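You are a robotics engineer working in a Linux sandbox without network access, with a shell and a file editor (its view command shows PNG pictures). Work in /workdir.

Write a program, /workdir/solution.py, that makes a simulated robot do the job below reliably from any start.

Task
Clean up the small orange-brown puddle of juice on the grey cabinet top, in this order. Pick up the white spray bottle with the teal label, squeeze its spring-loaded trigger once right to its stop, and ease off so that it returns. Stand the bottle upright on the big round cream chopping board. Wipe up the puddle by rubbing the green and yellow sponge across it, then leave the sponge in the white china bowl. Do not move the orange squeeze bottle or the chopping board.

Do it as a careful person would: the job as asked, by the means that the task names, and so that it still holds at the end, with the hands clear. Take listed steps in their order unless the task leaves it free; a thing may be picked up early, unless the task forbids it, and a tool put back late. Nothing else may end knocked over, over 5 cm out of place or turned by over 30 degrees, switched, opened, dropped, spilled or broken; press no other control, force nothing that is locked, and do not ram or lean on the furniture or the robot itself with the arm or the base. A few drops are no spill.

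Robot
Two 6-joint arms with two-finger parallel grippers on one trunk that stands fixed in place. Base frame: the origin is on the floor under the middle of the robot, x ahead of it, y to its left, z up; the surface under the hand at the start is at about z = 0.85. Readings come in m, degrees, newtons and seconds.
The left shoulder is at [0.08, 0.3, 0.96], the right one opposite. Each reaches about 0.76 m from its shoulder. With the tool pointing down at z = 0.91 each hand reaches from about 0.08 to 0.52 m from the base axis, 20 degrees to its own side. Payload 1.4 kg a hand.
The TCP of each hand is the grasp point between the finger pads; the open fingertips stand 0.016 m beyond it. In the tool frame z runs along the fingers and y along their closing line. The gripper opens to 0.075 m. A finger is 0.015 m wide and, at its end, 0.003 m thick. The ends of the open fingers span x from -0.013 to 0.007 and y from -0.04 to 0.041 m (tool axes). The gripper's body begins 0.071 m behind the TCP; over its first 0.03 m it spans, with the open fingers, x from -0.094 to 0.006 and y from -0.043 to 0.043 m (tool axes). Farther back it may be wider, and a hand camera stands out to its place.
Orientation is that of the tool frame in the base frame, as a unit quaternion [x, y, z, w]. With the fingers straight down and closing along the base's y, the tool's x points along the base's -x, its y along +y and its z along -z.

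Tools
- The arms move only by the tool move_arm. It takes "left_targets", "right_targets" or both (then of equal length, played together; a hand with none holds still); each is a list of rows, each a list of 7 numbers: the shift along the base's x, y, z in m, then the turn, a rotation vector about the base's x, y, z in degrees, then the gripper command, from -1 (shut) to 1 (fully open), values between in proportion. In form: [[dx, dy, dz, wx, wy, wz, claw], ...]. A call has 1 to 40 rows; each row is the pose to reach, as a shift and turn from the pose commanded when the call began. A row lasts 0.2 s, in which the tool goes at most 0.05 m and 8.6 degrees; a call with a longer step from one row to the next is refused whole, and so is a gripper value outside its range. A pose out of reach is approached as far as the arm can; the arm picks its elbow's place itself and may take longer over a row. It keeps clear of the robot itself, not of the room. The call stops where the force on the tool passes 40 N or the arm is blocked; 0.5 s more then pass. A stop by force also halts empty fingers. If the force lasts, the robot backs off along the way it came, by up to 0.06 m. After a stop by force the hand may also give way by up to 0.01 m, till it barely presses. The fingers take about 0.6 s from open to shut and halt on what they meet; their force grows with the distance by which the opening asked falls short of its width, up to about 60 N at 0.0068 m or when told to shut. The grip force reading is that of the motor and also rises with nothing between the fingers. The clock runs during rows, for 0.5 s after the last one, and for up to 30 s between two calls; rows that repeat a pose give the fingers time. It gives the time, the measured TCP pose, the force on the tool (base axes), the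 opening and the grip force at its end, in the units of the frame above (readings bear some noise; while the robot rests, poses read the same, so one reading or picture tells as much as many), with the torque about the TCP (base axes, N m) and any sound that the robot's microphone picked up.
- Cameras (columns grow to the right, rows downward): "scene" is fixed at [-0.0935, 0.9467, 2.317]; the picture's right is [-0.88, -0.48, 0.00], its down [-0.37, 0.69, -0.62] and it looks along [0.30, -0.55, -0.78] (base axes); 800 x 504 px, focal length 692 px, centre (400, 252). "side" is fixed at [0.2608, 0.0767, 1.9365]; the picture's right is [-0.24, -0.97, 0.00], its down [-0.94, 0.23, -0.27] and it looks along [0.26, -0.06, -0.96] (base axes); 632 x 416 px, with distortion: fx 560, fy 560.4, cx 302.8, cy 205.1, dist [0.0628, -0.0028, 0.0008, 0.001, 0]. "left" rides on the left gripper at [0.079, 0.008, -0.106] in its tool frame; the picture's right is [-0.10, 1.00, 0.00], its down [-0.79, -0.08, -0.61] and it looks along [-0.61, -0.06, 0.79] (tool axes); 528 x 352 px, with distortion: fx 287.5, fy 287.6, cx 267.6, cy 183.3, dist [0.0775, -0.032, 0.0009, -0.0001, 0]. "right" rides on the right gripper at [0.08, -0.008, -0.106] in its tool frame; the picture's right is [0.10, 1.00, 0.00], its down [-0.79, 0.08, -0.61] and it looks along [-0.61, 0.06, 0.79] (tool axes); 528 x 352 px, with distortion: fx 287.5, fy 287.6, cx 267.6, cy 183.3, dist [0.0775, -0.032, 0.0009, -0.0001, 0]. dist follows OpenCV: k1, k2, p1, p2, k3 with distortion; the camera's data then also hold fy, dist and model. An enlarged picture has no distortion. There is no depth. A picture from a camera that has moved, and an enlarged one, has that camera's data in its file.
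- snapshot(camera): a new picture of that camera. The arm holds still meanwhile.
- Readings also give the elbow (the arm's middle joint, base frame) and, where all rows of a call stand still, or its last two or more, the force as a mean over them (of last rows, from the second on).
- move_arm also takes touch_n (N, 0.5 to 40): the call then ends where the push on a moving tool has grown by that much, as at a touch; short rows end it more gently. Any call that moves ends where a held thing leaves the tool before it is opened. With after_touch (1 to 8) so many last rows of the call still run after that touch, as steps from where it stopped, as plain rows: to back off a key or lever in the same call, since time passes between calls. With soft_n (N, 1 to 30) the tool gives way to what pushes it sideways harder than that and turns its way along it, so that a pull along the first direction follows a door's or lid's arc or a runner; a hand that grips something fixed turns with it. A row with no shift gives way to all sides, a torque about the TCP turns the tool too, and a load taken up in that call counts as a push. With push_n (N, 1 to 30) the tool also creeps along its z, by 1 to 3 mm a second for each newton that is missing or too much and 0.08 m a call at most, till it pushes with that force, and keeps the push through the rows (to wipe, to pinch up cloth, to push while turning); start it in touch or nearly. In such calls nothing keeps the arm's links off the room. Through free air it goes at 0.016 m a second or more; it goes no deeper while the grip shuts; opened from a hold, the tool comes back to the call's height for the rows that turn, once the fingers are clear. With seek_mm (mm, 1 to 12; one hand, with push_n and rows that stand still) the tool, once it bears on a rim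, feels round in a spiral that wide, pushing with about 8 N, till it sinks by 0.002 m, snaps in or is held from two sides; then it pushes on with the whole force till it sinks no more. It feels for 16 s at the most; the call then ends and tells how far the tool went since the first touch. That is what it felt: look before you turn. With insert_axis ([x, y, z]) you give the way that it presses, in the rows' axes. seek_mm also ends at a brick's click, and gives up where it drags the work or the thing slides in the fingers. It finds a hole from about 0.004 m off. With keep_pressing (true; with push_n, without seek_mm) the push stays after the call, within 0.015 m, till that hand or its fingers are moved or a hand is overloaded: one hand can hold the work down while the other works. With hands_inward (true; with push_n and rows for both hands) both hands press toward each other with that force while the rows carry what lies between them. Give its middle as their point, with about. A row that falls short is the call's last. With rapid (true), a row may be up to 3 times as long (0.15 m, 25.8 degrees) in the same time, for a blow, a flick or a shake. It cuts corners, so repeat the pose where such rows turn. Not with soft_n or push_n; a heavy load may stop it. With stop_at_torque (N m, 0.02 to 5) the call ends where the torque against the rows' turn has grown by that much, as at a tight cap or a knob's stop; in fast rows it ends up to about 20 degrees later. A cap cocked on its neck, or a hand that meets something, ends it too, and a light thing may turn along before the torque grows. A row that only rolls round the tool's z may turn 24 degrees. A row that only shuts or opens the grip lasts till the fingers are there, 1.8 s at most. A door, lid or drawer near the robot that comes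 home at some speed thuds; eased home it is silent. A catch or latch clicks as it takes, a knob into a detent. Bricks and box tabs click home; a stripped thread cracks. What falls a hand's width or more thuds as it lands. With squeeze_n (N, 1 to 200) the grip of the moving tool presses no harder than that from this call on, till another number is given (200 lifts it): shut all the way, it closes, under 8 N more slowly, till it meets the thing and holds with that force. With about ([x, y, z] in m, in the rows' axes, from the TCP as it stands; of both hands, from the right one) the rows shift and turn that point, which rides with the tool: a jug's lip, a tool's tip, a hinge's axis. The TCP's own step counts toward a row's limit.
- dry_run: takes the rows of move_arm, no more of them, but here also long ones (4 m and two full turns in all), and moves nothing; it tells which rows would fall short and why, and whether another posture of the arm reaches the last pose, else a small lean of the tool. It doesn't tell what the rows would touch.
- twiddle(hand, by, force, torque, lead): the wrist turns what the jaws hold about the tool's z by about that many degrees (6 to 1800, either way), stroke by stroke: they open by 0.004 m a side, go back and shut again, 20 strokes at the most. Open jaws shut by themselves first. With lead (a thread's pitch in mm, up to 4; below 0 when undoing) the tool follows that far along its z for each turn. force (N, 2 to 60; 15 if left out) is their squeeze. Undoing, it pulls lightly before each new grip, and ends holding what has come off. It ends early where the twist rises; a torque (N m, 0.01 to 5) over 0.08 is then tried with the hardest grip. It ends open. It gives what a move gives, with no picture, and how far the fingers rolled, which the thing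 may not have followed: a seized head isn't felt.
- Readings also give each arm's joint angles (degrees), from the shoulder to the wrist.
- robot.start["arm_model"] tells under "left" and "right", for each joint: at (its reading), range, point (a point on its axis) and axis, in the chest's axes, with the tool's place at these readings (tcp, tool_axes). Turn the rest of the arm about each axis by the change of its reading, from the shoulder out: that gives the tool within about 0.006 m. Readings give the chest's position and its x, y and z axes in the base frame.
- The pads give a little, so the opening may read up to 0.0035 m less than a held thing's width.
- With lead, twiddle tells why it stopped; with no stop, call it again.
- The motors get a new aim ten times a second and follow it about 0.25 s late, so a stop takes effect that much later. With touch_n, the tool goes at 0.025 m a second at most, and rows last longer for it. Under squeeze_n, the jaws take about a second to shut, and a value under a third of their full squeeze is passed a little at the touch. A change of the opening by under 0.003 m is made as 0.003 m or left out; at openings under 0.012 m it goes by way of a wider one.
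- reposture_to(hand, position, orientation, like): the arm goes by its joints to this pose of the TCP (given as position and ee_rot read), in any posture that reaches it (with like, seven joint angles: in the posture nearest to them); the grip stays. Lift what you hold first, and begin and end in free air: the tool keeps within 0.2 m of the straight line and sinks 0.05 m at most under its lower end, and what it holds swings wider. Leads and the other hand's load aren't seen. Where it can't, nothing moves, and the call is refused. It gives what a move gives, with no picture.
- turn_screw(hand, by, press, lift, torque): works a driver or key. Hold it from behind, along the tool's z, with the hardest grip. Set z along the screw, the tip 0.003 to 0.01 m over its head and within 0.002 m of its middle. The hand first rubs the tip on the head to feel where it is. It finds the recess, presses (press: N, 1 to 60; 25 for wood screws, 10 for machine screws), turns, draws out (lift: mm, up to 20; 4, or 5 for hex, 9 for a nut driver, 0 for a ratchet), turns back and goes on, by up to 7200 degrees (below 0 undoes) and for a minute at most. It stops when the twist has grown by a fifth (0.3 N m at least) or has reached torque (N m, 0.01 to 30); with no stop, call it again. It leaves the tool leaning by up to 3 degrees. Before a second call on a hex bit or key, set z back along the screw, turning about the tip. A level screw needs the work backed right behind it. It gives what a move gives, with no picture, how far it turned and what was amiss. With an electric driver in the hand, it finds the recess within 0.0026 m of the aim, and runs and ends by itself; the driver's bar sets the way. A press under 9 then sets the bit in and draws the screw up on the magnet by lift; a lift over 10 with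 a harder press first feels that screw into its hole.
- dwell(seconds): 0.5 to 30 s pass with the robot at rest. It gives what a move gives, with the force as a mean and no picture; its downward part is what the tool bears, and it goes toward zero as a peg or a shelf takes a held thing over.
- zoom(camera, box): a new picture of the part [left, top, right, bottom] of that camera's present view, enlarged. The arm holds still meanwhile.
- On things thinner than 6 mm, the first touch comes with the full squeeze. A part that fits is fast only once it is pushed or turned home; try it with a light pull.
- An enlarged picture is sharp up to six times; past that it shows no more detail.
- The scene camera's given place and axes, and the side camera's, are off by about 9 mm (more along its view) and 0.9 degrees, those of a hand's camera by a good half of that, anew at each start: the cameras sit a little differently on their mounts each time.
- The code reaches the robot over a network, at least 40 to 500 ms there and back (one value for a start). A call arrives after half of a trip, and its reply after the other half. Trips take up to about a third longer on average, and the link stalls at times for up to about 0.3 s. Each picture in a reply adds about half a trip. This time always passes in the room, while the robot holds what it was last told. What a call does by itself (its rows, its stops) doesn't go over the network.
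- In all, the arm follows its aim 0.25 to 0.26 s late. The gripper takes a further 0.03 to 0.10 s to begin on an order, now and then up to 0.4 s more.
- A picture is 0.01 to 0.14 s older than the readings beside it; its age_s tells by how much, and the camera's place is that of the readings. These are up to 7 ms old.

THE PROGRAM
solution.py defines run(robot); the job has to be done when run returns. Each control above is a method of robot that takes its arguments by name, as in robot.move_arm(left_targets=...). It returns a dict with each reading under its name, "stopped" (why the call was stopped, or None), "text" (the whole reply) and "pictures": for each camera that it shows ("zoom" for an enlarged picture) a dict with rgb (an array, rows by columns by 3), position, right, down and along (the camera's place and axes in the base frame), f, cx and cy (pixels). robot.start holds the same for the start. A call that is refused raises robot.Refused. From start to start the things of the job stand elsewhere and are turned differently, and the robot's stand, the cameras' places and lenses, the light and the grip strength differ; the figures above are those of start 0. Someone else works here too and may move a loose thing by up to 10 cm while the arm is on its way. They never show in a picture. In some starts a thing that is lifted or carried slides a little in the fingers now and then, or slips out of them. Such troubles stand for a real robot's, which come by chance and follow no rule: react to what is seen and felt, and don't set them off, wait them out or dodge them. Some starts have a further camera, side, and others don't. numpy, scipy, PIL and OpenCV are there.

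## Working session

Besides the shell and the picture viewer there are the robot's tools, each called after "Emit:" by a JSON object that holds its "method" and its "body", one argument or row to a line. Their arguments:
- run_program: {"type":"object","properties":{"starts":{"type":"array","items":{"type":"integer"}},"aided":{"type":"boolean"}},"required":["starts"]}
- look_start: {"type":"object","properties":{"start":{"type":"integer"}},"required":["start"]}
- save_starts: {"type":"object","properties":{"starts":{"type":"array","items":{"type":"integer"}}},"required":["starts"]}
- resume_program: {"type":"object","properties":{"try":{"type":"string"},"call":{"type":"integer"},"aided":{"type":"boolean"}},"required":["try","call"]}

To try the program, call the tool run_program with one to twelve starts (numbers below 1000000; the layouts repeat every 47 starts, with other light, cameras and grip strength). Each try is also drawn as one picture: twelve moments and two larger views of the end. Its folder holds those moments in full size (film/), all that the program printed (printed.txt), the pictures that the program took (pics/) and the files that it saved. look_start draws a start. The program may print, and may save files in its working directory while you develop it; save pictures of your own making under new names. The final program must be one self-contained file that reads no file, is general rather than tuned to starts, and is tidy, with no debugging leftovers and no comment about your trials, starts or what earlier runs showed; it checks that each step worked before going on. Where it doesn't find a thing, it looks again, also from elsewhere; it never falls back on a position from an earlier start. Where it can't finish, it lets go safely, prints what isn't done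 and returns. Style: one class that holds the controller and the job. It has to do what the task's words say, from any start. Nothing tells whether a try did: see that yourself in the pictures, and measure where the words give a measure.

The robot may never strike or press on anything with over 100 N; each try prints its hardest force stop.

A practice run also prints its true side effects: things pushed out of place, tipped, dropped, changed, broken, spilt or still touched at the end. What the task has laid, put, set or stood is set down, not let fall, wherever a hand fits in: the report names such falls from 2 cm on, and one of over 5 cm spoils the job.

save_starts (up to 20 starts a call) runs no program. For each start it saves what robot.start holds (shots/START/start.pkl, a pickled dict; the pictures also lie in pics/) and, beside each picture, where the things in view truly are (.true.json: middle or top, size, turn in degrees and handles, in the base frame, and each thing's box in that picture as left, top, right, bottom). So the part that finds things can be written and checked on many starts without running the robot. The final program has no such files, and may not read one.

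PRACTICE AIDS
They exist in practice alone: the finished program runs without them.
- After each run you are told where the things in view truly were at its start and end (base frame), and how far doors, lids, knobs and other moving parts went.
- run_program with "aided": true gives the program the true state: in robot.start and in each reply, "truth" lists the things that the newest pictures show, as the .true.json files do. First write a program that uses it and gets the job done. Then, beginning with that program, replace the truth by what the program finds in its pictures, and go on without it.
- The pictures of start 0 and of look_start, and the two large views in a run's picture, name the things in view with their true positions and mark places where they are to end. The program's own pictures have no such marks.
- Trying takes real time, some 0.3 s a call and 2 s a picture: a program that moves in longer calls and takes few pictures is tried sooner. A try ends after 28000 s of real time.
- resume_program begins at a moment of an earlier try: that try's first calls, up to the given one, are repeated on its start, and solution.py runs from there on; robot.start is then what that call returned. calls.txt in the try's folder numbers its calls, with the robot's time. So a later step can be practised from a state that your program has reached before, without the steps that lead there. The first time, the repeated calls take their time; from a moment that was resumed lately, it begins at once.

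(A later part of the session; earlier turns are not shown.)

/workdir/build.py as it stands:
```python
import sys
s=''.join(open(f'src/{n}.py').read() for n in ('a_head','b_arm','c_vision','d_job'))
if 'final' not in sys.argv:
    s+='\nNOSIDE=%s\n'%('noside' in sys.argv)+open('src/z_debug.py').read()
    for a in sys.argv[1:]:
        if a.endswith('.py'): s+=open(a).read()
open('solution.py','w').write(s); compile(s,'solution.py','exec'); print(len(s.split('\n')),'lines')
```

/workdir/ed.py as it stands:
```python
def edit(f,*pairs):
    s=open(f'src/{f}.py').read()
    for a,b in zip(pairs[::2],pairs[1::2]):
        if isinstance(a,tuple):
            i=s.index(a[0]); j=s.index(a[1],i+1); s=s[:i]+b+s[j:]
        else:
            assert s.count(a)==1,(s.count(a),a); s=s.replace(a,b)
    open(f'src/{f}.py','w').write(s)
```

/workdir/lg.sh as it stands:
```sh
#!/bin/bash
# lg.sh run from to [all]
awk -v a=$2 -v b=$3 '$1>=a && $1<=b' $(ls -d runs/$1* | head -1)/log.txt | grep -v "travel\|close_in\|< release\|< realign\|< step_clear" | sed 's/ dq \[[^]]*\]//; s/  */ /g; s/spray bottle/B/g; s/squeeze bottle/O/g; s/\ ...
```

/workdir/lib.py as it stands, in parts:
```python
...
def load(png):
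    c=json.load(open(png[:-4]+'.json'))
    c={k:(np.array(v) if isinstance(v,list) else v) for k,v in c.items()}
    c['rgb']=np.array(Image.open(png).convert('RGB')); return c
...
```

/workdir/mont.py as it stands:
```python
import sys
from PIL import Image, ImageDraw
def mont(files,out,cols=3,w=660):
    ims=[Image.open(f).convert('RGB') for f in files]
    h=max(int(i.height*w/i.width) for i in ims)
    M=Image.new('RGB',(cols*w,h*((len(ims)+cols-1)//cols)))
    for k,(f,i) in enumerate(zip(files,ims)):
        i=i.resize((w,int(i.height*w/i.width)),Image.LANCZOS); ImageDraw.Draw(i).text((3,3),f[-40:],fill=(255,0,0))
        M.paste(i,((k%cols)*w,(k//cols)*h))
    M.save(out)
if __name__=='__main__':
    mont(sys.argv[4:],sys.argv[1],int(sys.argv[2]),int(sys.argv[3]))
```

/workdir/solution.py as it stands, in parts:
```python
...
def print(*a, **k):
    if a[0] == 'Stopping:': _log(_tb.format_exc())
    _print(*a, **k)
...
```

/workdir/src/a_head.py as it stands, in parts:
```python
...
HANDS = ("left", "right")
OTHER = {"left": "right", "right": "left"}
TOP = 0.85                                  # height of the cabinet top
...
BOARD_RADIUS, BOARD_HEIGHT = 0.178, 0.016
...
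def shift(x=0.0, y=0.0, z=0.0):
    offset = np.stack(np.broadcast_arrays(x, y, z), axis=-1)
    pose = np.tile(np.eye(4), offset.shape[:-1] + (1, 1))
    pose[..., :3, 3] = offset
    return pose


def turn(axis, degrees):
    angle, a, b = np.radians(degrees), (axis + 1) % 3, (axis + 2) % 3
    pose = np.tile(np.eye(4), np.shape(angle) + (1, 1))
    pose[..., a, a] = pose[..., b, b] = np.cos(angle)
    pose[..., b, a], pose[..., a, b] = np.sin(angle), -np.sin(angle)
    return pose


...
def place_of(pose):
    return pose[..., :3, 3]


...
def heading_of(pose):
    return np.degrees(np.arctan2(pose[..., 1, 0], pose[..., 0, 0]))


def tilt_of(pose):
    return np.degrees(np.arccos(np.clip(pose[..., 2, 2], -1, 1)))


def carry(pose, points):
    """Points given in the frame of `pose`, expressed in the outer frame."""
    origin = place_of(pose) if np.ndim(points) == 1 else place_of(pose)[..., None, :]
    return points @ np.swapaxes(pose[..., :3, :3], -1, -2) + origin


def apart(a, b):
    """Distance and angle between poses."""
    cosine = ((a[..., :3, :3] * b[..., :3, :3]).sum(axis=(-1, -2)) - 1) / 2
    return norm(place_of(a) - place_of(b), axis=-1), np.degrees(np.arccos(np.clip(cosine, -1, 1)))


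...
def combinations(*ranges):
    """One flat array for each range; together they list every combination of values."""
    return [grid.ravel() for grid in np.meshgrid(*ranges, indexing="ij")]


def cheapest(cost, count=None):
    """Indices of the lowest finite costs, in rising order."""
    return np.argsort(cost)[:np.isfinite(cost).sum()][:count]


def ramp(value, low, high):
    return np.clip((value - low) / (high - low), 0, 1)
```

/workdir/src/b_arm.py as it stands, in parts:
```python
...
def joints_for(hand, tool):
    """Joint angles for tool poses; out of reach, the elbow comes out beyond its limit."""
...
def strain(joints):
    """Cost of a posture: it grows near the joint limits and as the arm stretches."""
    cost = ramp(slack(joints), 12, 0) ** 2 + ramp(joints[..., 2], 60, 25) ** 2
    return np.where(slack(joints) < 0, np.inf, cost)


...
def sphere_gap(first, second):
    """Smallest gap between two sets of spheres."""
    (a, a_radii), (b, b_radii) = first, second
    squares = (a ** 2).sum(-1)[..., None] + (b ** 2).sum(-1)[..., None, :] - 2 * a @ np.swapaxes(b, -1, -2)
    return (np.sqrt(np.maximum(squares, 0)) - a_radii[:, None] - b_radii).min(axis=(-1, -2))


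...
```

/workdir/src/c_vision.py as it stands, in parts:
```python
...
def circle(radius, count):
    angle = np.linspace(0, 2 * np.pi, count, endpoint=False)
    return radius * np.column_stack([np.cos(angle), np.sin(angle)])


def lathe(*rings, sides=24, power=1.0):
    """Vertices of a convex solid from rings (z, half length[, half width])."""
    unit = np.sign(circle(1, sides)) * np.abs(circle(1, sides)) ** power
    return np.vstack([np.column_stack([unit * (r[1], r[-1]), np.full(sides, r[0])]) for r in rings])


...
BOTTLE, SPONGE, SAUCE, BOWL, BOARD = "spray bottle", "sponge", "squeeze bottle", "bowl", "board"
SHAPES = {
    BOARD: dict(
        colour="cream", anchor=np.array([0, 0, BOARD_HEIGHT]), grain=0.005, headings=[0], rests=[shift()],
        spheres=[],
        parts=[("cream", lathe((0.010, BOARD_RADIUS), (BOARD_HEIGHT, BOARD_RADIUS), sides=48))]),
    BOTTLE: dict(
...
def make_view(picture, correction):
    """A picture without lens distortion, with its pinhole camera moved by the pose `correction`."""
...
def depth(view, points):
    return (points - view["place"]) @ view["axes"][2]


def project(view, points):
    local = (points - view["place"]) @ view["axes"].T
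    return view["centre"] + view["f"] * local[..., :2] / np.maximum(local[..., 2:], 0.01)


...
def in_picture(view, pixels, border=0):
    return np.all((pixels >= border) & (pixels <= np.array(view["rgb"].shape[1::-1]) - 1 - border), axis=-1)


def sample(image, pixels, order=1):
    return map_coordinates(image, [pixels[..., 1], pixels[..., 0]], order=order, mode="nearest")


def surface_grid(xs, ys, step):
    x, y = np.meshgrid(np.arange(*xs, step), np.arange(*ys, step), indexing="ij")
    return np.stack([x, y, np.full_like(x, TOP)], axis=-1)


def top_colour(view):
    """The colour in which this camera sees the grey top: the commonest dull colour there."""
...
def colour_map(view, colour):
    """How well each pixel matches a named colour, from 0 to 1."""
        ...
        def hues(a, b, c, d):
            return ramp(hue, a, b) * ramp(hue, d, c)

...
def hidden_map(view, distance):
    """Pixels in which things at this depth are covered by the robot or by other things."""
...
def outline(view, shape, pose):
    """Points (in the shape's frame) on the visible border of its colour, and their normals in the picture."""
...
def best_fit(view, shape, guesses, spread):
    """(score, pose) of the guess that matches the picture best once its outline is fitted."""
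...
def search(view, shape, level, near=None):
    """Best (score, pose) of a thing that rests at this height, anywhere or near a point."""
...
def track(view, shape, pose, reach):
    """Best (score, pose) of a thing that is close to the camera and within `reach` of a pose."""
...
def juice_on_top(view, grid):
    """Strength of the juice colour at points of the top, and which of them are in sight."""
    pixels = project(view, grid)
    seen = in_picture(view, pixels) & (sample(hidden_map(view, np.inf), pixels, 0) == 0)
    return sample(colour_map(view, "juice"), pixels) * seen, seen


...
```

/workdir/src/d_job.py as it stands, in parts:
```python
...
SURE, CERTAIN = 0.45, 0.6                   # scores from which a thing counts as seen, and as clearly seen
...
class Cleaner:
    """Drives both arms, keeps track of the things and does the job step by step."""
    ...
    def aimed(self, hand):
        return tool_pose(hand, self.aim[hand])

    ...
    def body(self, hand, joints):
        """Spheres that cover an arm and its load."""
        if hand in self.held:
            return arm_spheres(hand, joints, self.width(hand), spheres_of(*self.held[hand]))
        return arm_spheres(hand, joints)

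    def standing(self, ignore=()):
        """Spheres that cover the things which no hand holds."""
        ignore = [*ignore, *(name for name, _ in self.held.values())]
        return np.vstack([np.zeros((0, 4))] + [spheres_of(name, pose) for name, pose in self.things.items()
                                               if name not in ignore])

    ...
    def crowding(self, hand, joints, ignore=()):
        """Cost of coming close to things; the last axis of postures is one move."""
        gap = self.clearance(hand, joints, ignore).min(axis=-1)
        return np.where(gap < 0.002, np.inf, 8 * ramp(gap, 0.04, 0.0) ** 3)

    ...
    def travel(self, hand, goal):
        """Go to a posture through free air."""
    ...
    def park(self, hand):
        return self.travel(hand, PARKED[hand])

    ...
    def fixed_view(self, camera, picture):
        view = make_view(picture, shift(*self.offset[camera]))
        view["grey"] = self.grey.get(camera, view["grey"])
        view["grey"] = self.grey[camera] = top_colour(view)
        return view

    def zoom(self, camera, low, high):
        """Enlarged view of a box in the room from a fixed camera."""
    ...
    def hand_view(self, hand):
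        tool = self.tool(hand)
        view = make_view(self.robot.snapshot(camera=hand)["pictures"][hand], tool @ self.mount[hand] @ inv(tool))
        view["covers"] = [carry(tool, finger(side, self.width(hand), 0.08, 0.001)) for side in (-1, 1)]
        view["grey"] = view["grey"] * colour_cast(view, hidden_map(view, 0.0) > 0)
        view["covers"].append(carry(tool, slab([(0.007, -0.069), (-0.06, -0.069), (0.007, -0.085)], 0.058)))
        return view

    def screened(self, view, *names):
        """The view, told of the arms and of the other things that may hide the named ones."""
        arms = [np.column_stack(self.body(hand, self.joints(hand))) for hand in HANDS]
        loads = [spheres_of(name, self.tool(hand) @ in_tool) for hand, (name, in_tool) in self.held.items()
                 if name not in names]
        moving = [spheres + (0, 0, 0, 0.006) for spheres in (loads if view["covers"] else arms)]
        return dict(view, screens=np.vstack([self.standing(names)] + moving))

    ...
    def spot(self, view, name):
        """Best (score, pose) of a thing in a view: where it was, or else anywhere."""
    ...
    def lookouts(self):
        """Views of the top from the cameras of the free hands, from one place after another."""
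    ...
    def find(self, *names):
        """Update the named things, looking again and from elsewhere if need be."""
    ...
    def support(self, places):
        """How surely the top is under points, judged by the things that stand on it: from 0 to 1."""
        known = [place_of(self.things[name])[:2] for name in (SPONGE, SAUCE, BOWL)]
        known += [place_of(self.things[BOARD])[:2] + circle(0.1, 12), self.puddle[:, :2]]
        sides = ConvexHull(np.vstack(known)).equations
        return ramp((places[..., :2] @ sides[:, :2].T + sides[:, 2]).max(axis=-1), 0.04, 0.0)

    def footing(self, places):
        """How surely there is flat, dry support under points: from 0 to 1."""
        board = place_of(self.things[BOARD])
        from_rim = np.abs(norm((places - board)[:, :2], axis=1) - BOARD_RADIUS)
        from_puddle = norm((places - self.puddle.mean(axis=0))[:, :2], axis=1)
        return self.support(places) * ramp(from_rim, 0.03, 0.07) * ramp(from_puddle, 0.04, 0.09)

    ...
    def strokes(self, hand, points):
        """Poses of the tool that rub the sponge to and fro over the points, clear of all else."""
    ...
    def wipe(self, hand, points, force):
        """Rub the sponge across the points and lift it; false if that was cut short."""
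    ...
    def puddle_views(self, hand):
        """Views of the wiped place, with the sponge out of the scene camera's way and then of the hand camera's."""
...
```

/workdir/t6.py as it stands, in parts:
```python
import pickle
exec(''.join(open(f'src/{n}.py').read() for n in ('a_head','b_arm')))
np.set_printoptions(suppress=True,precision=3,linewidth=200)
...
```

View /workdir/v/a.png

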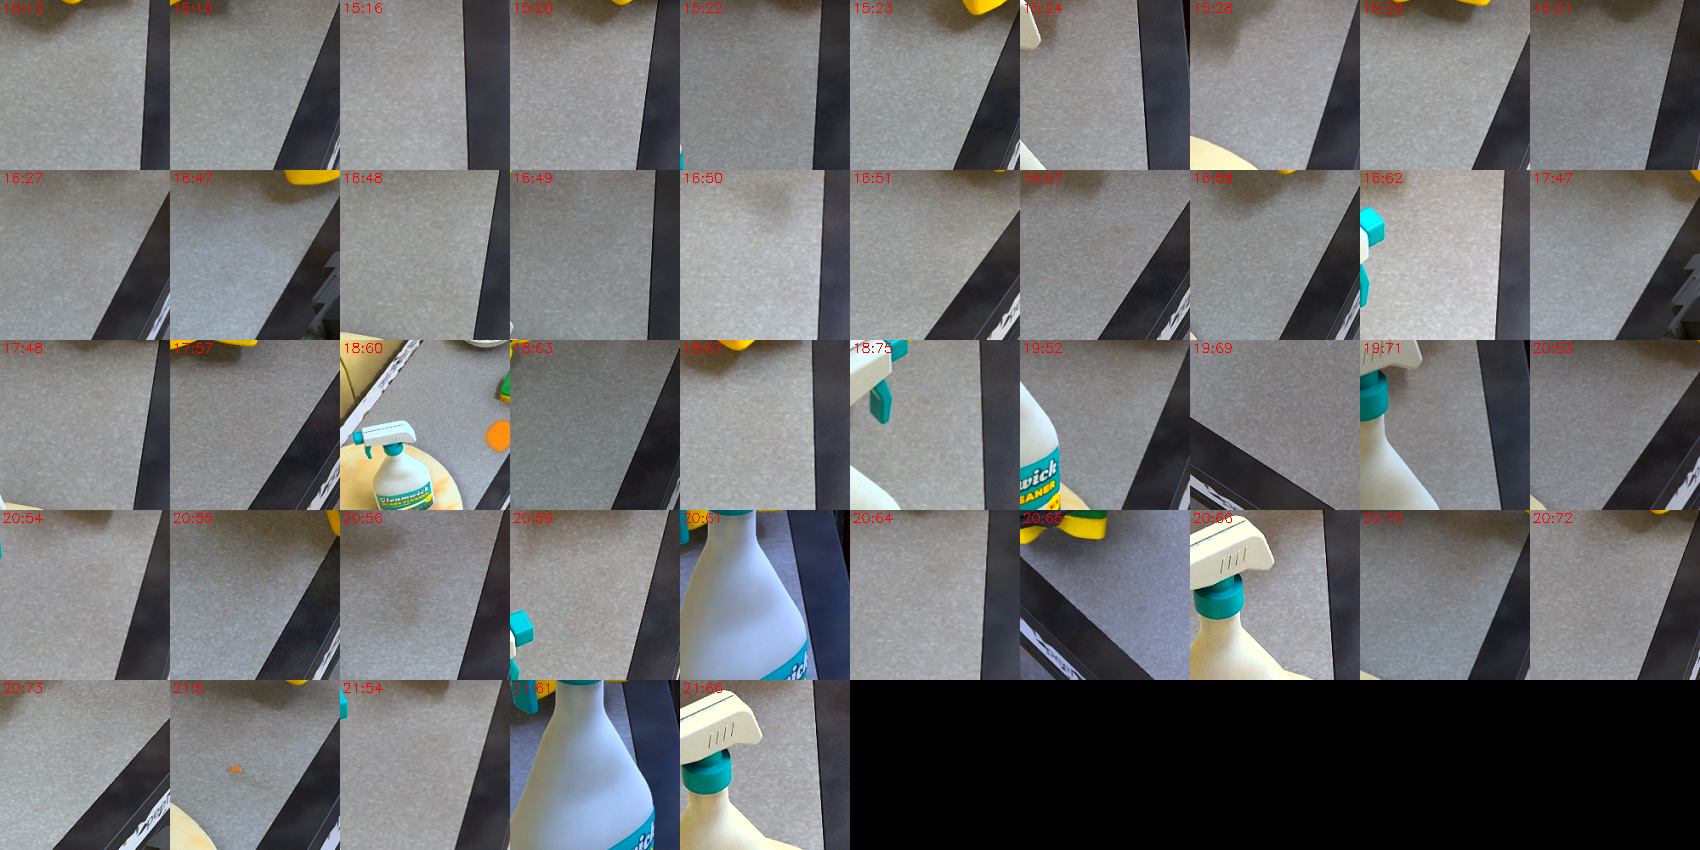

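```bash
cd /workdir && python - <<'E'
from ed import edit
edit('d_job',
'PAST_THE_LOAD = [(-0.54, y, 0.69) for y in (-0.48, 0.48)]   # ways in which it looks past a held thing\n','',
('    def screened(self','    def calibrate'),
'''    def screened(self, view, *names):
        """The view, told of the arms and of the other things that may hide the named ones."""
        arms = [np.column_stack(self.body(hand, self.joints(hand))) + (0, 0, 0, 0.006) for hand in view["arms"]]
        return dict(view, screens=np.vstack([self.standing(names)] + arms))

''',
'''        view["grey"] = self.grey[camera] = top_colour(view)
        return view
''','''        self.grey[camera] = top_colour(view)
        return dict(view, grey=self.grey[camera], arms=HANDS)
''',
'''                view = self.hand_view(hand)
                self.park(hand)
                yield dict(view, grey=top_colour(view))
''','''                view = self.hand_view(hand)
                view.update(grey=top_colour(view), arms=[OTHER[hand]])
                self.park(hand)
                score, board = self.spot(view, BOARD)
                if score > CERTAIN and BOARD in self.things:
                    view["place"] += place_of(self.things[BOARD]) - place_of(board)
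                yield view
''',
('    def strokes(self','            corners = frame'),
'''    def strokes(self, hand, middle, force):
        """Postures that rub the sponge to and fro over a point and round it, clear of all else."""
        in_tool, board = self.held[hand][1], place_of(self.things[BOARD])
        radius = norm(self.puddle - self.puddle.mean(axis=0), axis=1).max()
        options = []
        for heading, scale, tip in product(range(0, 360, 15), (1.0, 0.7), (0, 10, 20)):
            frame = shift(*middle[:2], TOP + 0.014) @ turn(Z, heading)
            lane, swing = scale * max(0.008, radius - 0.02), scale * (radius + DRAG * force)
''',
'''    def wipe(self, hand, points, force):
        """Rub the sponge across the points and lift it; false if that was cut short."""
        path = self.strokes(hand, points)
''','''    def wipe(self, hand, points, force):
        """Rub the sponge across the points and lift it; false if that was cut short."""
        path = self.strokes(hand, points.mean(axis=0), force)
''',
'BOTTLE_WEIGHT = 6.4\n','BOTTLE_WEIGHT = 6.4\nDRAG = 0.005                                # how far the rubbing sponge trails, for each newton on it\n',
('    def puddle_views(self','    def put_in_bowl'),
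'''    def move_aside(self, hand):
        """Take the sponge out of the scene camera's view of the puddle, but not off the top."""
        dx, dy, dz = combinations(np.arange(-0.16, 0.17, 0.04), np.arange(-0.16, 0.17, 0.04), (0.0, 0.04))
        tools = shift(dx, dy, dz) @ self.aimed(hand)
        joints = joints_for(hand, tools)
        ray = np.linspace(self.puddle.mean(axis=0), self.robot.start["pictures"]["scene"]["position"], 40)
        blocking = ramp(sphere_gap(self.body(hand, joints), (ray, np.zeros(len(ray)))), 0.08, 0.02)
        cost = strain(joints) + self.crowding(hand, joints[:, None], ("top",)) + 6 * blocking + np.hypot(dx, dy)
        cost += 5 * dz - self.footing(place_of(tools)) - 10 * self.support(place_of(tools))
        for best in cheapest(cost, 1):
            self.travel(hand, joints[best])

    def juice_left(self):
        """Points in and round the puddle that are still wet; the whole puddle if its place cannot be seen."""
        middle = self.puddle.mean(axis=0)
        grid = surface_grid(*(middle[:2, None] + (-0.055, 0.056)), 0.002)
        near = norm(grid - middle, axis=-1) < 0.055
        near &= norm(grid - place_of(self.things[BOARD]), axis=-1) > BOARD_RADIUS + 0.025
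        wet, unseen = np.zeros_like(near), near.copy()
        for view in chain((self.zoom(camera, middle - 0.12, middle + 0.12) for camera in self.offset), self.lookouts()):
            juice, seen = juice_on_top(self.screened(view), grid)
            seen = unseen & (cv2.erode(seen.astype(np.uint8), np.ones((7, 7), np.uint8)) > 0)
            wet |= seen & (cv2.blur(juice, (3, 3)) > 0.15)
            unseen &= ~seen
            if unseen.sum() < 0.07 * near.sum():
                return grid[wet] if wet.sum() > 4 else np.zeros((0, 3))
        return self.puddle

''',
'''        wet, rounds = None, 0
''','''        wet, rounds = None, 0
''',
'''                    wet, rounds = self.juice_left(hand), rounds + 1
''','''                    self.move_aside(hand)
                    wet, rounds = self.juice_left(), rounds + 1
''')
edit('a_head','from itertools import product','from itertools import chain, product')
edit('c_vision','screens=np.zeros((0, 4)), covers=[], maps={})','arms=[], screens=np.zeros((0, 4)), covers=[], maps={})')
edit('z_debug',"pick_sponge wipe","pick_sponge wipe move_aside")
E
cat > src/y_blind.py <<'E'

# fixed cameras see nothing of the wiped place; the first wipe misses by 7 cm
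def chain(a, b): return b
_wp = Cleaner.wipe
def _wp2(self, hand, pts, force):
    return _wp(self, hand, pts + (0.065 * (force == 4.0), 0, 0), force)
Cleaner.wipe = _wp2
E
python build.py src/y_blind.py; awk 'length>120' src/[abcd]_*.py; sed -n 40,75p sim.py | cut -c1-220
```

```text
1632 lines
        s.things=dict(s.W)
    def fixed_view(s,*a): return None
    def overview(s,*a): return None
    def calibrate(s,h): pass
    def look(s,*names):
        for n in names: s.note(n,s.W[n])
        return []
    def locate_bottle(s): s.look(*SHAPES)
    def locate_puddle(s): s.puddle=s.P
    def sight_of(s,hand,name,expected,reach): return expected
    def trigger_is_back(s,*a): return True
    def release(s,hand,*a):
        n=s.held.get(hand,[None])[0]; super().release(hand,*a)
        if n: s.W[n]=s.things[n]
    def juice_left(s): return s.P[~s.wiped] if (~s.wiped).sum()>3 else s.P[:0]
    def sponge_is_in_bowl(s): return norm((place_of(s.W[SPONGE])-place_of(s.W[BOWL]))[:2])<.04
def wrap(n,tag):
    f=getattr(Cleaner,n)
    def w(s,*a,**k):
        if tag: s.phase=tag; s.ev.append(tag+(a[0][0] if isinstance(a[0],str) else ''))
        r=f(s,*a,**k)
        if n=='sponge_grasps' and r[1] is not None: s.ev.append('(%.1f p%.0f)'%(r[0],np.degrees(np.arcsin(-r[1][2,2]))))
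        if n=='head_grasps': s.ev.append('(%.1f)'%r[0])
        return r
    setattr(Sim,n,w)
for n,t in dict(pick_bottle='PB',squeeze_trigger='SQ',stand_on_board='ST',pick_sponge='PS',wipe='W',put_in_bowl='IB',sponge_grasps='',head_grasps='',move_sponge='MS').items():
    if hasattr(Cleaner,n): wrap(n,t)
if __name__=='__main__':
  _p=print
  for st in [k for a in sys.argv[1:] if a[0].isdigit() for k in (range(*map(int,a.split(':'))) if ':' in a else [int(a)])]:
    s=Sim(st); out=[]; print=lambda *a: out.append(' '.join(map(str,a))); t0=time.time()
    try: s.work()
    except Exception: out.append(traceback.format_exc()[-500:])
    off=norm((place_of(s.W[BOTTLE])-place_of(s.W[BOARD]))[:2])
    if 'q' not in sys.argv or s.to_do or s.gap[0]<.008: _p(st,s.what,' '.join(s.ev),'gap %.3f %s'%s.gap,'off %.2f'%off,'%.0fs'%(time.time()-t0),'' if not s.to_do else 'FAIL '+out[0],flush=True)
```

```bash
cd /workdir && python mont.py v/a.png 3 528 runs/021_start5/fit_083.png runs/021_start5/fit_086.png runs/021_start5/fit_088.png; python - <<'E'
import glob,re,os,numpy as np
np.set_printoptions(suppress=True,linewidth=200)
for r in sorted(glob.glob('runs/01[5-9]*')+glob.glob('runs/02*')):
    if not os.path.exists(r+'/log.txt'): continue
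    L=open(r+'/log.txt').read()
    L=L[L.find('> pick_sponge'):L.find('< pick_sponge')]
    s=np.array([[float(x) for x in m] for m in re.findall(r'sight_of right sponge = <(\S+) (\S+) (\S+)',L)])
    if len(s): 
        d=np.linalg.norm(np.diff(s,axis=0),axis=1)*1000
        if d.max()>7: print(r[5:],np.round(d),np.round(s[:,2]*1000),re.findall(r'track (\S+)',L))
E
```

```text
020_start61 [19. 10. 15.  3. 44.] [853. 855. 855. 861. 861. 853.] ['0.50', '0.58', '0.52', '0.53', '0.54', '0.65']
021_start5 [ 6.  1. 19.  5.] [867. 863. 864. 853. 855.] ['0.77', '0.81', '0.80', '0.75', '0.77']
```

View /workdir/v/a.png

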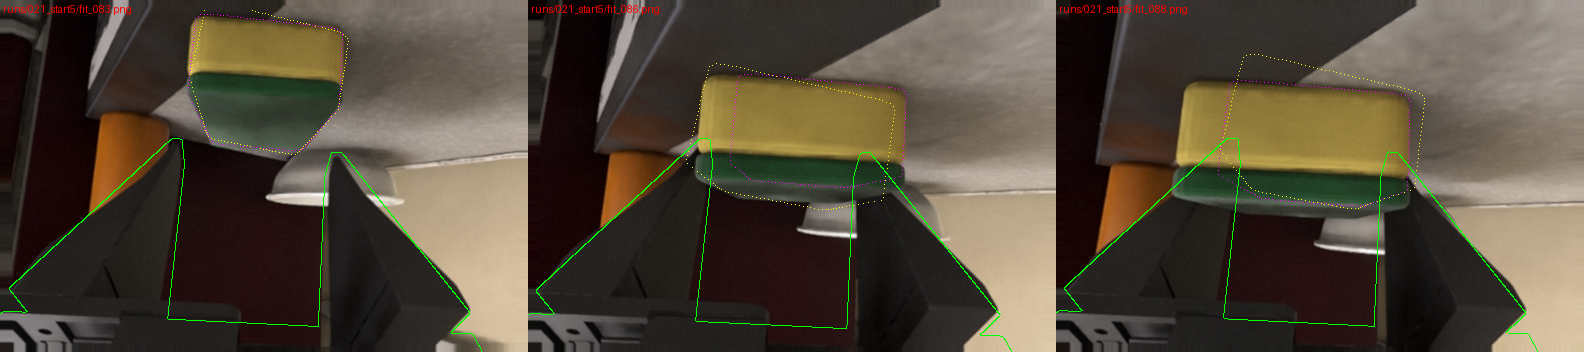

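```bash
cd /workdir && cat > tf.py <<'E'
import sys,glob,pickle,numpy as np,cv2
exec(''.join(open(f'src/{n}.py').read() for n in ('a_head','b_arm','c_vision')))
def tile(p):
    view,col,pose,reach=pickle.load(open(p,'rb')); sh=[s for s in SHAPES.values() if s['colour']==col][0]
    sc,r=track(view,sh,pose,reach); im=view['rgb'].copy()
    for q,c in ((pose,(255,255,0)),(r,(255,0,255))):
        if q is not None:
            for u in project(view,carry(q,outline(view,sh,q)[0])): cv2.circle(im,(int(u[0]),int(u[1])),1,c,-1)
    m=np.repeat((colour_map(view,col)*255).astype(np.uint8)[...,None],3,2)
    cv2.putText(im,'%s %.2f'%(p[5:],sc),(2,14),0,.5,(255,0,0),1)
    return cv2.resize(np.vstack([im,m])[...,::-1],None,fx=.6,fy=.6,interpolation=cv2.INTER_AREA)
if __name__=='__main__':
    t=[tile(p) for p in sys.argv[1:]]
    while len(t)%5: t.append(0*t[0])
    cv2.imwrite('v/a.png',np.vstack([np.hstack(t[i:i+5]) for i in range(0,len(t),5)]))
E
./lg.sh 020_start61 55 100 | grep "sight_of\|pick_sponge\|take_hold\|spot sponge\|realign" | cut -c1-110; python tf.py runs/021_start5/fit_086.pkl runs/021_start5/fit_088.pkl $(grep "sight_of right sponge" runs/020_start61/log.txt | awk '{printf "runs/020_start61/fit_%03d.pkl\n",$1}' | head -8)
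```

```text
 58 < sight_of right sponge = <.5202 -.1971 .8553 o 82 -2 -2> 
 60 < sight_of right sponge = <.5241 -.1880 .8553 o 82 0 -1> 
 65 < sight_of right sponge = <.5226 -.1742 .8608 o 82 -0 -1> 
 67 < sight_of right sponge = <.5228 -.1711 .8612 o 82 0 -1> 
 72 < sight_of right sponge = <.5272 -.2141 .8531 o 91 -4 2> 
 73 < pick_sponge = None 
 75 > pick_sponge right
 76 < spot sponge = (.7073,<.5006 -.1631 .8660 o 164 0 0>) 
 79 < spot sponge = (.5947,<.5018 -.1588 .8660 o 164 0 0>) 
 80 < spot sponge = (.7706,<.5118 -.1642 .8660 o 164 0 0>) 
 81 < sight_of right sponge = <.5151 -.1599 .8780 o 165 2 -2> 
 84 < sight_of right sponge = <.5144 -.1607 .8786 o 165 1 -2> 
 87 < sight_of right sponge = <.5106 -.1652 .8768 o 162 -0 -2> 
 90 < sight_of right sponge = <.5112 -.1645 .8730 o 163 -4 -1> 
 90 > realign [ .01 -.002 .009]
 91 < take_hold right sponge = True 
 92 < pick_sponge = None 
```

View /workdir/v/a.png

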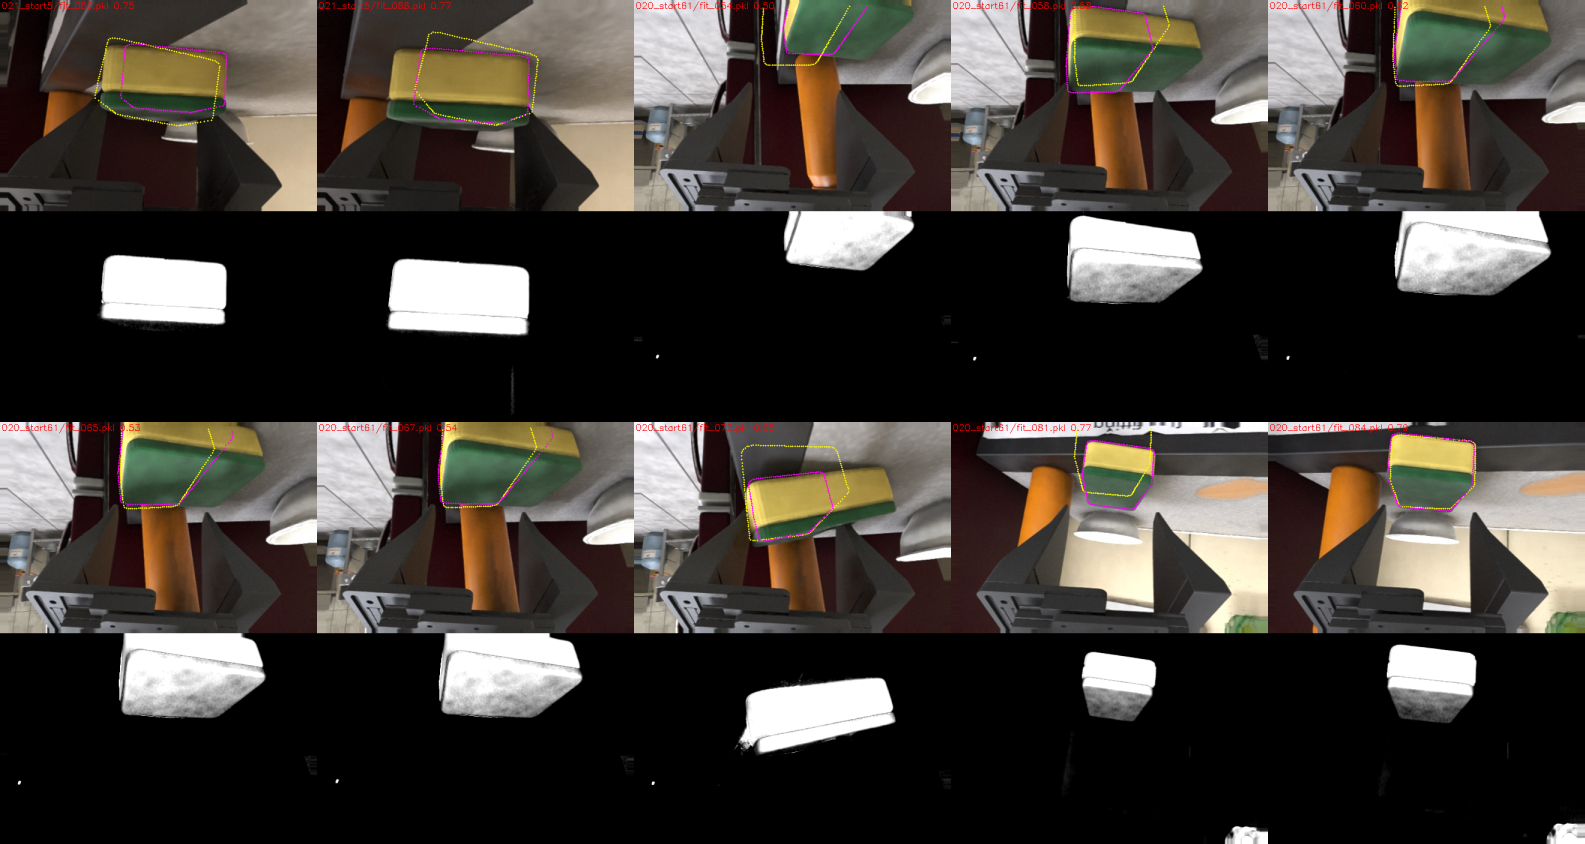

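```bash
cd /workdir; grep "spot sponge" runs/020_start61/log.txt | cut -c1-90; sed -n '/^def slide/,/^def outline/p' src/c_vision.py; sed -n '/^def search/,/^def track/p' src/c_vision.py; python - <<'E'
import glob
from mont import mont
r='runs/020_start61'
z=sorted(glob.glob(r+'/pics/*zoom*.png')); calls=[l.split() for l in open(r+'/calls.txt')]
n=[int(l.split()[0]) for l in open(r+'/log.txt') if '> pick_sponge' in l][0]
k=sum(1 for c in calls if c[0].isdigit() and int(c[0])<=n and 'zoom' in c[-1])
mont([z[0],z[k]],'v/a.png',2,700)
E
```

```text
  0  < spot sponge = (0.8151,<0.5276 -0.2081 0.8660 o 169 0 0>)  
  0  < spot sponge = (0.8571,<0.5378 -0.1740 0.8660 o -8 0 0>)  
  8  < spot sponge = (0.836,<0.5293 -0.1868 0.8660 o -8 0 0>)  
  8  < spot sponge = (0.9474,<0.5363 -0.1885 0.8660 o 172 0 0>)  
  9 < spot sponge = (0.8302,<0.5299 -0.1869 0.8660 o 170 0 0>)  
 12  < spot sponge = (0.8332,<0.5300 -0.1868 0.8660 o 170 0 0>)  
 50  < spot sponge = (0.6478,<0.5018 -0.1817 0.8660 o 86 0 0>)  
 53  < spot sponge = (0.6548,<0.5019 -0.1815 0.8660 o 86 0 0>)  
 76  < spot sponge = (0.7073,<0.5006 -0.1631 0.8660 o 164 0 0>)  
 79  < spot sponge = (0.5947,<0.5018 -0.1588 0.8660 o 164 0 0>)  
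 80  < spot sponge = (0.7706,<0.5118 -0.1642 0.8660 o 164 0 0>)  
def slide(view, shape, poses, reach):
    """Slide the shape, drawn in each pose, over the picture; gives (score, pose, anchor pixel).

    All poses share the place of the anchor. The score is 1 for a perfect match.
    """
    anchor = carry(poses[0], shape["anchor"])
    middle, distance = project(view, anchor), depth(view, anchor)
    if distance < 0.05:
        return []
    colours = np.array([""] + [colour for colour, _ in shape["parts"]])
    extent = max(norm(points - shape["anchor"], axis=1).max()
                 for colour, points in shape["parts"] if colour == shape["colour"])
    half, play = int(1.25 * extent / shape["grain"]) + 5, int(reach / shape["grain"])
    scale = distance / view["f"] / shape["grain"]
    steps = np.arange(-half - play, half + play + 1) / scale
    pixels = middle + np.stack(np.meshgrid(steps, steps), axis=-1)
    seen = in_picture(view, pixels).astype(np.float32)
    main = sample(colour_map(view, shape["colour"]), pixels) * seen
    if main.sum() < 20:
        return []
    seen *= 1 - sample(hidden_map(view, distance), pixels, 0)
    white = sample(colour_map(view, "white"), pixels)

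    def mean_under(image, mask):
        mask = mask.astype(np.float32)
        known = cv2.matchTemplate(seen, mask, cv2.TM_CCORR)
        return cv2.matchTemplate(image * seen, mask, cv2.TM_CCORR) / (0.9 * known + 0.1 * mask.sum() + 1)

    found = []
    for pose in poses:
        drawn = paint(view, shape["parts"], pose, (2 * half + 1,) * 2, middle - half / scale, scale)
        inside = (colours == shape["colour"])[drawn].astype(np.uint8)
        around = cv2.dilate(inside, np.ones((9, 9), np.uint8)) - inside
        score = mean_under(main, inside) + mean_under(1 - main, around) - 1
        if "white" in colours and not view["covers"]:
            score -= 0.5 * mean_under(1 - white, (colours == "white")[drawn])
        row, column = np.unravel_index(score.argmax(), score.shape)
        found.append((float(score[row, column]), pose, middle + (np.array([column, row]) - play) / scale))
    return found


def outline(view, shape, pose):
def search(view, shape, level, near=None):
    """Best (score, pose) of a thing that rests at this height, anywhere or near a point."""
    spots = surface_grid(*AREA, 0.14).reshape(-1, 3) + (0.07, 0.01, 0) if near is None else [near]
    matches = []
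    for rest, spot in product(shape["rests"], spots):
        offset = carry(rest, shape["anchor"])
        anchor = np.r_[spot[:2], level + offset[2]]
        poses = shift(*anchor) @ turn(Z, np.array(shape["headings"])) @ shift(*-offset) @ rest
        for score, pose, pixel in slide(view, shape, poses, 0.1 if near is None else 0.03):
            place = on_level(view, pixel, anchor[2])
            if all(low < value < high for value, (low, high) in zip(place, AREA)):
                matches.append((score, shift(*place - anchor) @ pose))
    guesses = []
    for _, guess in sorted(matches, key=lambda match: -match[0])[:40]:
        if not any(np.all(np.less(apart(guess, other), (0.02, 25))) for other in guesses):
            guesses.append(guess)
    score, pose = best_fit(view, shape, guesses[:5], [0.02, 0.02, 0.006, 0.5, 0.5, 20])
    if pose is None:
        return score, pose
    pixel, pose = project(view, carry(pose, shape["anchor"])), levelled(shape, pose, level)
    anchor = carry(pose, shape["anchor"])
    return score, shift(*on_level(view, pixel, anchor[2]) - anchor) @ pose


def track(view, shape, pose, reach):
```

View /workdir/v/a.png

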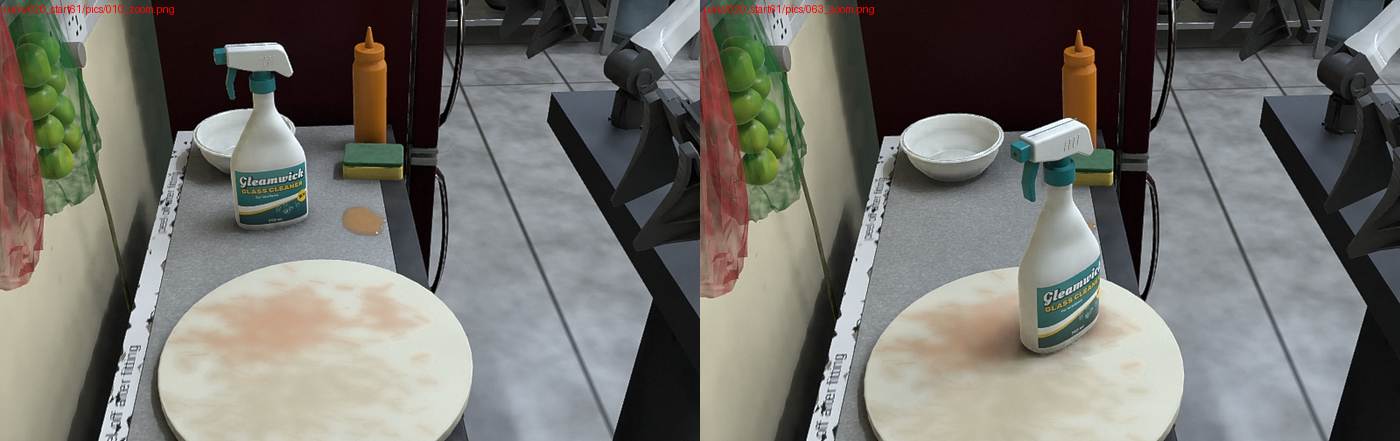

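```bash
cd /workdir && cat > tg.py <<'E'
import sys,glob,pickle,os,re,numpy as np,cv2
src=''.join(open(f'src/{n}.py').read() for n in ('a_head','b_arm','c_vision'))
for a,b in zip(sys.argv[1::2],sys.argv[2::2]):
    assert a in src; src=src.replace(a,b)
exec(src)
rows=[]
for r in sorted(glob.glob('runs/01[6-9]*')+glob.glob('runs/02[01]*')):
    if not os.path.exists(r+'/log.txt'): continue
    for l in open(r+'/log.txt'):
        m=re.search(r'(\d+) +< sight_of right sponge = <(\S+) (\S+) (\S+)',l)
        if not m: continue
        view,col,pose,reach=pickle.load(open(r+'/fit_%03d.pkl'%int(m[1]),'rb'))
        s,p=track(view,SHAPES[SPONGE],pose,reach)
        rows.append((r[6:].replace('_start',':')+'/'+m[1],s,reach,1000*apart(p,pose)[0],tilt_of(p),1000*norm(place_of(p)-[float(x) for x in m.groups()[1:]])))
A=np.array([x[1:] for x in rows]); ok=np.array([not(x[0].startswith('20:61') and int(x[0].split('/')[1])<75) for x in rows])
print(len(rows),'score pct',np.percentile(A[ok,0],[0,2,10,50]).round(2),'wrong',A[~ok,0].round(2),'jump',np.percentile(A[ok&(A[:,1]<.02),2],[50,90,98,100]).round(1),'tilt',np.percentile(A[ok,3],[50,90,100]).round(1))
print([(x[0],round(x[1],2),round(x[3]),round(x[5])) for x,o in zip(rows,ok) if o and (x[1]<.68 or x[2]<.02 and x[3]>7 or x[5]>4)])
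E
(timeout 550 python tg.py > /tmp/g0 2>&1 &) ; timeout 550 python tg.py "hues(70, 90, 158, 170) * ramp(vivid, 0.1, 0.32)" "hues(70, 90, 158, 170) * ramp(vivid, 0.05, 0.18)" > /tmp/g1 2>&1; sleep 5; cat /tmp/g0 /tmp/g1 | cut -c1-900
```

```text
157 score pct [0.7  0.74 0.77 0.83] wrong [0.5  0.58 0.52 0.53 0.54 0.65] jump [ 2.5  5.6  6.6 26. ] tilt [1.9 4.4 8.7]
[('18:67/120', 0.74, 26, 0), ('21:5/86', 0.75, 19, 0)]
157 score pct [0.82 0.85 0.89 0.93] wrong [0.48 0.62 0.51 0.51 0.52 0.68] jump [ 2.7  4.4  5.8 13.7] tilt [1.9 4.4 9. ]
[('16:62/87', 0.92, 20, 4), ('18:67/120', 0.89, 3, 26), ('19:52/97', 0.92, 5, 5), ('20:61/81', 0.91, 18, 4), ('20:61/90', 0.88, 2, 4), ('21:5/86', 0.89, 7, 20), ('21:5/88', 0.87, 14, 16)]
```

```bash
cd /workdir && cat > th.py <<'E'
import sys,glob,json,os,re,numpy as np,cv2
src=''.join(open(f'src/{n}.py').read() for n in ('a_head','b_arm','c_vision'))
A={};B={}
exec(src,A); exec(src.replace("hues(70, 90, 158, 170) * ramp(vivid, 0.1, 0.32)","hues(70, 90, 158, 170) * ramp(vivid, 0.05, 0.18)"),B)
def pic(p):
    j=json.load(open(p[:-4]+'.json')); j['rgb']=cv2.imread(p)[...,::-1]; return j
out=[]
rs=sorted(glob.glob('runs/01[5-6]*')+glob.glob('runs/02[0]*'))[int(sys.argv[1])::2]
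for r in rs:
    for p in sorted(glob.glob(r+'/pics/*zoom.png'))[:2]:
        res=[]
        for M in (A,B):
            v=M['make_view'](pic(p),np.eye(4)); v['grey']=M['top_colour'](v); res.append(M['search'](v,M['SHAPES']['sponge'],.85))
        d,a=A['apart'](res[0][1],res[1][1]); out.append((res[0][0],res[1][0],1000*d,min(a,180-a)))
        if d>.005 or res[1][0]<.7: print(p,np.round(out[-1],2))
print(np.percentile(out,[0,10,50,90,100],axis=0).round(2).T)
E
head -c 400 runs/020_start61/pics/010_zoom.json; echo; (timeout 550 python th.py 0 > /tmp/g0 2>&1 &) ; timeout 550 python th.py 1 > /tmp/g1 2>&1; sleep 8; cat /tmp/g0 /tmp/g1 | cut -c1-200 | head -40
python - <<'E'
import glob,re,numpy as np
s=[]
for f in glob.glob('runs/01[6-9]*/log.txt')+glob.glob('runs/02*/log.txt'):
    s+=[float(x) for x in re.findall(r'track (\S+)\n.*sight_of \w+ spray',open(f).read())]
print(len(s),np.percentile(s,[0,1,5,20,50]))
E
```

```text
{"position": [0.6376, 0.8949, 1.4951], "right": [-0.9957, 0.0925, 0.0], "down": [0.0515, 0.5543, -0.8307], "along": [-0.0768, -0.8271, -0.5567], "f": 875.5, "cx": 421.0, "cy": 250.4, "age_s": 0.056}
runs/020_start73/pics/011_zoom.png [0.8  0.7  4.36 0.73]
[[0.8  0.83 0.89 0.95 0.96]
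 [0.7  0.76 0.86 0.92 0.96]
 [0.65 0.71 1.36 1.84 4.36]
 [0.01 0.32 0.75 2.87 4.62]]
[[0.74 0.81 0.89 0.96 0.96]
 [0.71 0.79 0.87 0.95 0.96]
 [0.53 1.15 1.35 2.39 2.53]
 [0.   0.09 0.94 1.99 3.73]]
398 [0.    0.    0.037 0.7   0.77 ]
```

```bash
cd /workdir && python - <<'E'
from ed import edit
edit('c_vision',"hues(70, 90, 158, 170) * ramp(vivid, 0.1, 0.32)","hues(70, 90, 158, 170) * ramp(vivid, 0.055, 0.19)",
'def paint(view','''def hidden_share(view, middle, radius):
    """How much of a level disc is covered or lies outside the picture."""
    pixels = project(view, disc(middle, radius))
    return np.mean((sample(hidden_map(view, depth(view, middle)), pixels, 0) > 0) | ~in_picture(view, pixels))


def paint(view''',
'def slab(profile','''def disc(middle, radius):
    """Points spread evenly over a level disc."""
    return middle + lathe(*((0.0, radius * np.sqrt(share)) for share in (0.1, 0.3, 0.5, 0.7, 0.9)))


def slab(profile''')
edit('d_job',
'''        return max(found, key=lambda match: match[0])

    def look(''','''        score, pose = max(found, key=lambda match: match[0])
        if name == SPONGE and score > 0:        # a part of it looks like the whole, turned another way
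            score *= ramp(hidden_share(view, place_of(pose), 0.05), 0.45, 0.12)
        return score, pose

    def look(''',
'''        arms = [np.column_stack(self.body(hand, self.joints(hand))) + (0, 0, 0, 0.006) for hand in view["arms"]]
        return dict(view, screens=np.vstack([self.standing(names)] + arms))
''','''        arms = [np.column_stack(self.body(hand, self.joints(hand))) for hand in view["arms"]]
        return dict(view, screens=np.vstack([self.standing(names)] + arms) + (0, 0, 0, 0.005))
''',
"        return pose if score > 0.4 else None","        return pose if score > CLOSE_UP[name] else None",
"PARKED = {","CLOSE_UP = {BOTTLE: 0.4, SPONGE: 0.7}       # and as seen by the hand that reaches for it\nPARKED = {",
'''            inside = np.vstack([lathe((0.0, radius)) for radius in (0.01, 0.02, 0.03, 0.04)]) + middle
            if sample(colour_map(view, "sponge"), project(view, inside)).mean() > 0.3:
''','''            if sample(colour_map(view, "sponge"), project(view, disc(middle, 0.038))).mean() > 0.3:
''')
E
cat > ti.py <<'E'
import json,re,numpy as np,cv2
exec(''.join(open(f'src/{n}.py').read() for n in ('a_head','b_arm','c_vision','d_job')))
p='runs/020_start61/pics/063_zoom.png'; j=json.load(open(p[:-4]+'.json')); j['rgb']=cv2.imread(p)[...,::-1]
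v=make_view(j,np.eye(4)); v['grey']=top_colour(v)
c=Cleaner.__new__(Cleaner); c.things={}; c.held={}
for n in SHAPES:
    s,q=c.spot(v,n); c.things[n]=q; print(n,round(s,2),place_of(q).round(3),round(heading_of(q)), hidden_share(c.screened(v,n),place_of(q),.05))
E
python ti.py; grep -n "def sponge_is_in_bowl" -A9 src/d_job.py
```

```text
board 0.74 [0.636 0.235 0.85 ] 2 0.0
spray bottle 0.75 [0.591 0.184 0.866] 34 0.0
squeeze bottle 0.71 [ 0.522 -0.317  0.85 ] 9 0.7333333333333333
sponge 0.72 [ 0.507 -0.219  0.866] 85 0.075
bowl 0.78 [ 0.737 -0.263  0.85 ] 0 0.0
834:    def sponge_is_in_bowl(self):
835-        self.look(BOWL)
836-        middle = place_of(self.things[BOWL]) + (0, 0, 0.045)
837-        for camera in self.offset:
838-            view = self.zoom(camera, middle - 0.12, middle + 0.12)
839-            if sample(colour_map(view, "sponge"), project(view, disc(middle, 0.038))).mean() > 0.3:
840-                return True
841-        return False
842-
843-    def do_sponge(self):
```

```bash
cd /workdir && python - <<'E'
from ed import edit
edit('c_vision',"        + [(0, 0, 0.155, 0.028), (0, 0, 0.2, 0.018), (0.04, 0, 0.218, 0.012)]\n",
"        + [(0, 0, 0.155, 0.028), (0, 0, 0.2, 0.018), (0, 0, 0.226, 0.016)]\n        + [(0.04, 0, 0.218, 0.012), (-0.028, 0, 0.24, 0.012)]\n")
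E
cat >> ti.py <<'E'
w=c.screened(v,SPONGE); sh=SHAPES[SPONGE]; im=v['rgb'].copy(); im[cv2.Canny(hidden_map(w,depth(v,np.array([.53,-.21,.866])))*255,50,100)>0]=(0,255,0)
for g,col in ((shift(.53,-.215,.866)@turn(Z,170),(255,0,0)),(shift(.507,-.219,.866)@turn(Z,85),(255,0,255))):
    s,q=best_fit(w,sh,[g],[0.02, 0.02, 0.006, 0.5, 0.5, 20]); print(s,place_of(q),heading_of(q),[hidden_share(w,place_of(q),r) for r in (.05,.06,.07)])
    for u in project(v,carry(q,outline(v,sh,q)[0])): im[int(u[1]),int(u[0])]=col
print(search(w,sh,TOP,np.array([.53,-.21,.866])))
cv2.imwrite('v/a.png',cv2.resize(im[120:260,350:540,::-1],None,fx=3,fy=3,interpolation=0))
E
python ti.py
```

```text
board 0.74 [0.636 0.235 0.85 ] 2 0.0
spray bottle 0.75 [0.591 0.184 0.866] 34 0.0
squeeze bottle 0.72 [ 0.522 -0.319  0.85 ] -25 0.8416666666666667
sponge 0.08 [ 0.522 -0.206  0.866] -7 0.4166666666666667
bowl 0.78 [ 0.737 -0.263  0.85 ] 0 0.0
0.7390072574982276 [ 0.52164541 -0.20685396  0.86563752] 172.5909927417047 [np.float64(0.4166666666666667), np.float64(0.4583333333333333), np.float64(0.48333333333333334)]
0.71685834063424 [ 0.50521428 -0.21873408  0.86601568] 83.05659832693706 [np.float64(0.26666666666666666), np.float64(0.3333333333333333), np.float64(0.36666666666666664)]
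(0.7405235875736583, array([[ 0.99178861,  0.12788807,  0.        ,  0.52185331],
       [-0.12788807,  0.99178861,  0.        , -0.20618176],
       [ 0.        ,  0.        ,  1.        ,  0.866     ],
       [ 0.        ,  0.        ,  0.        ,  1.        ]]))
```

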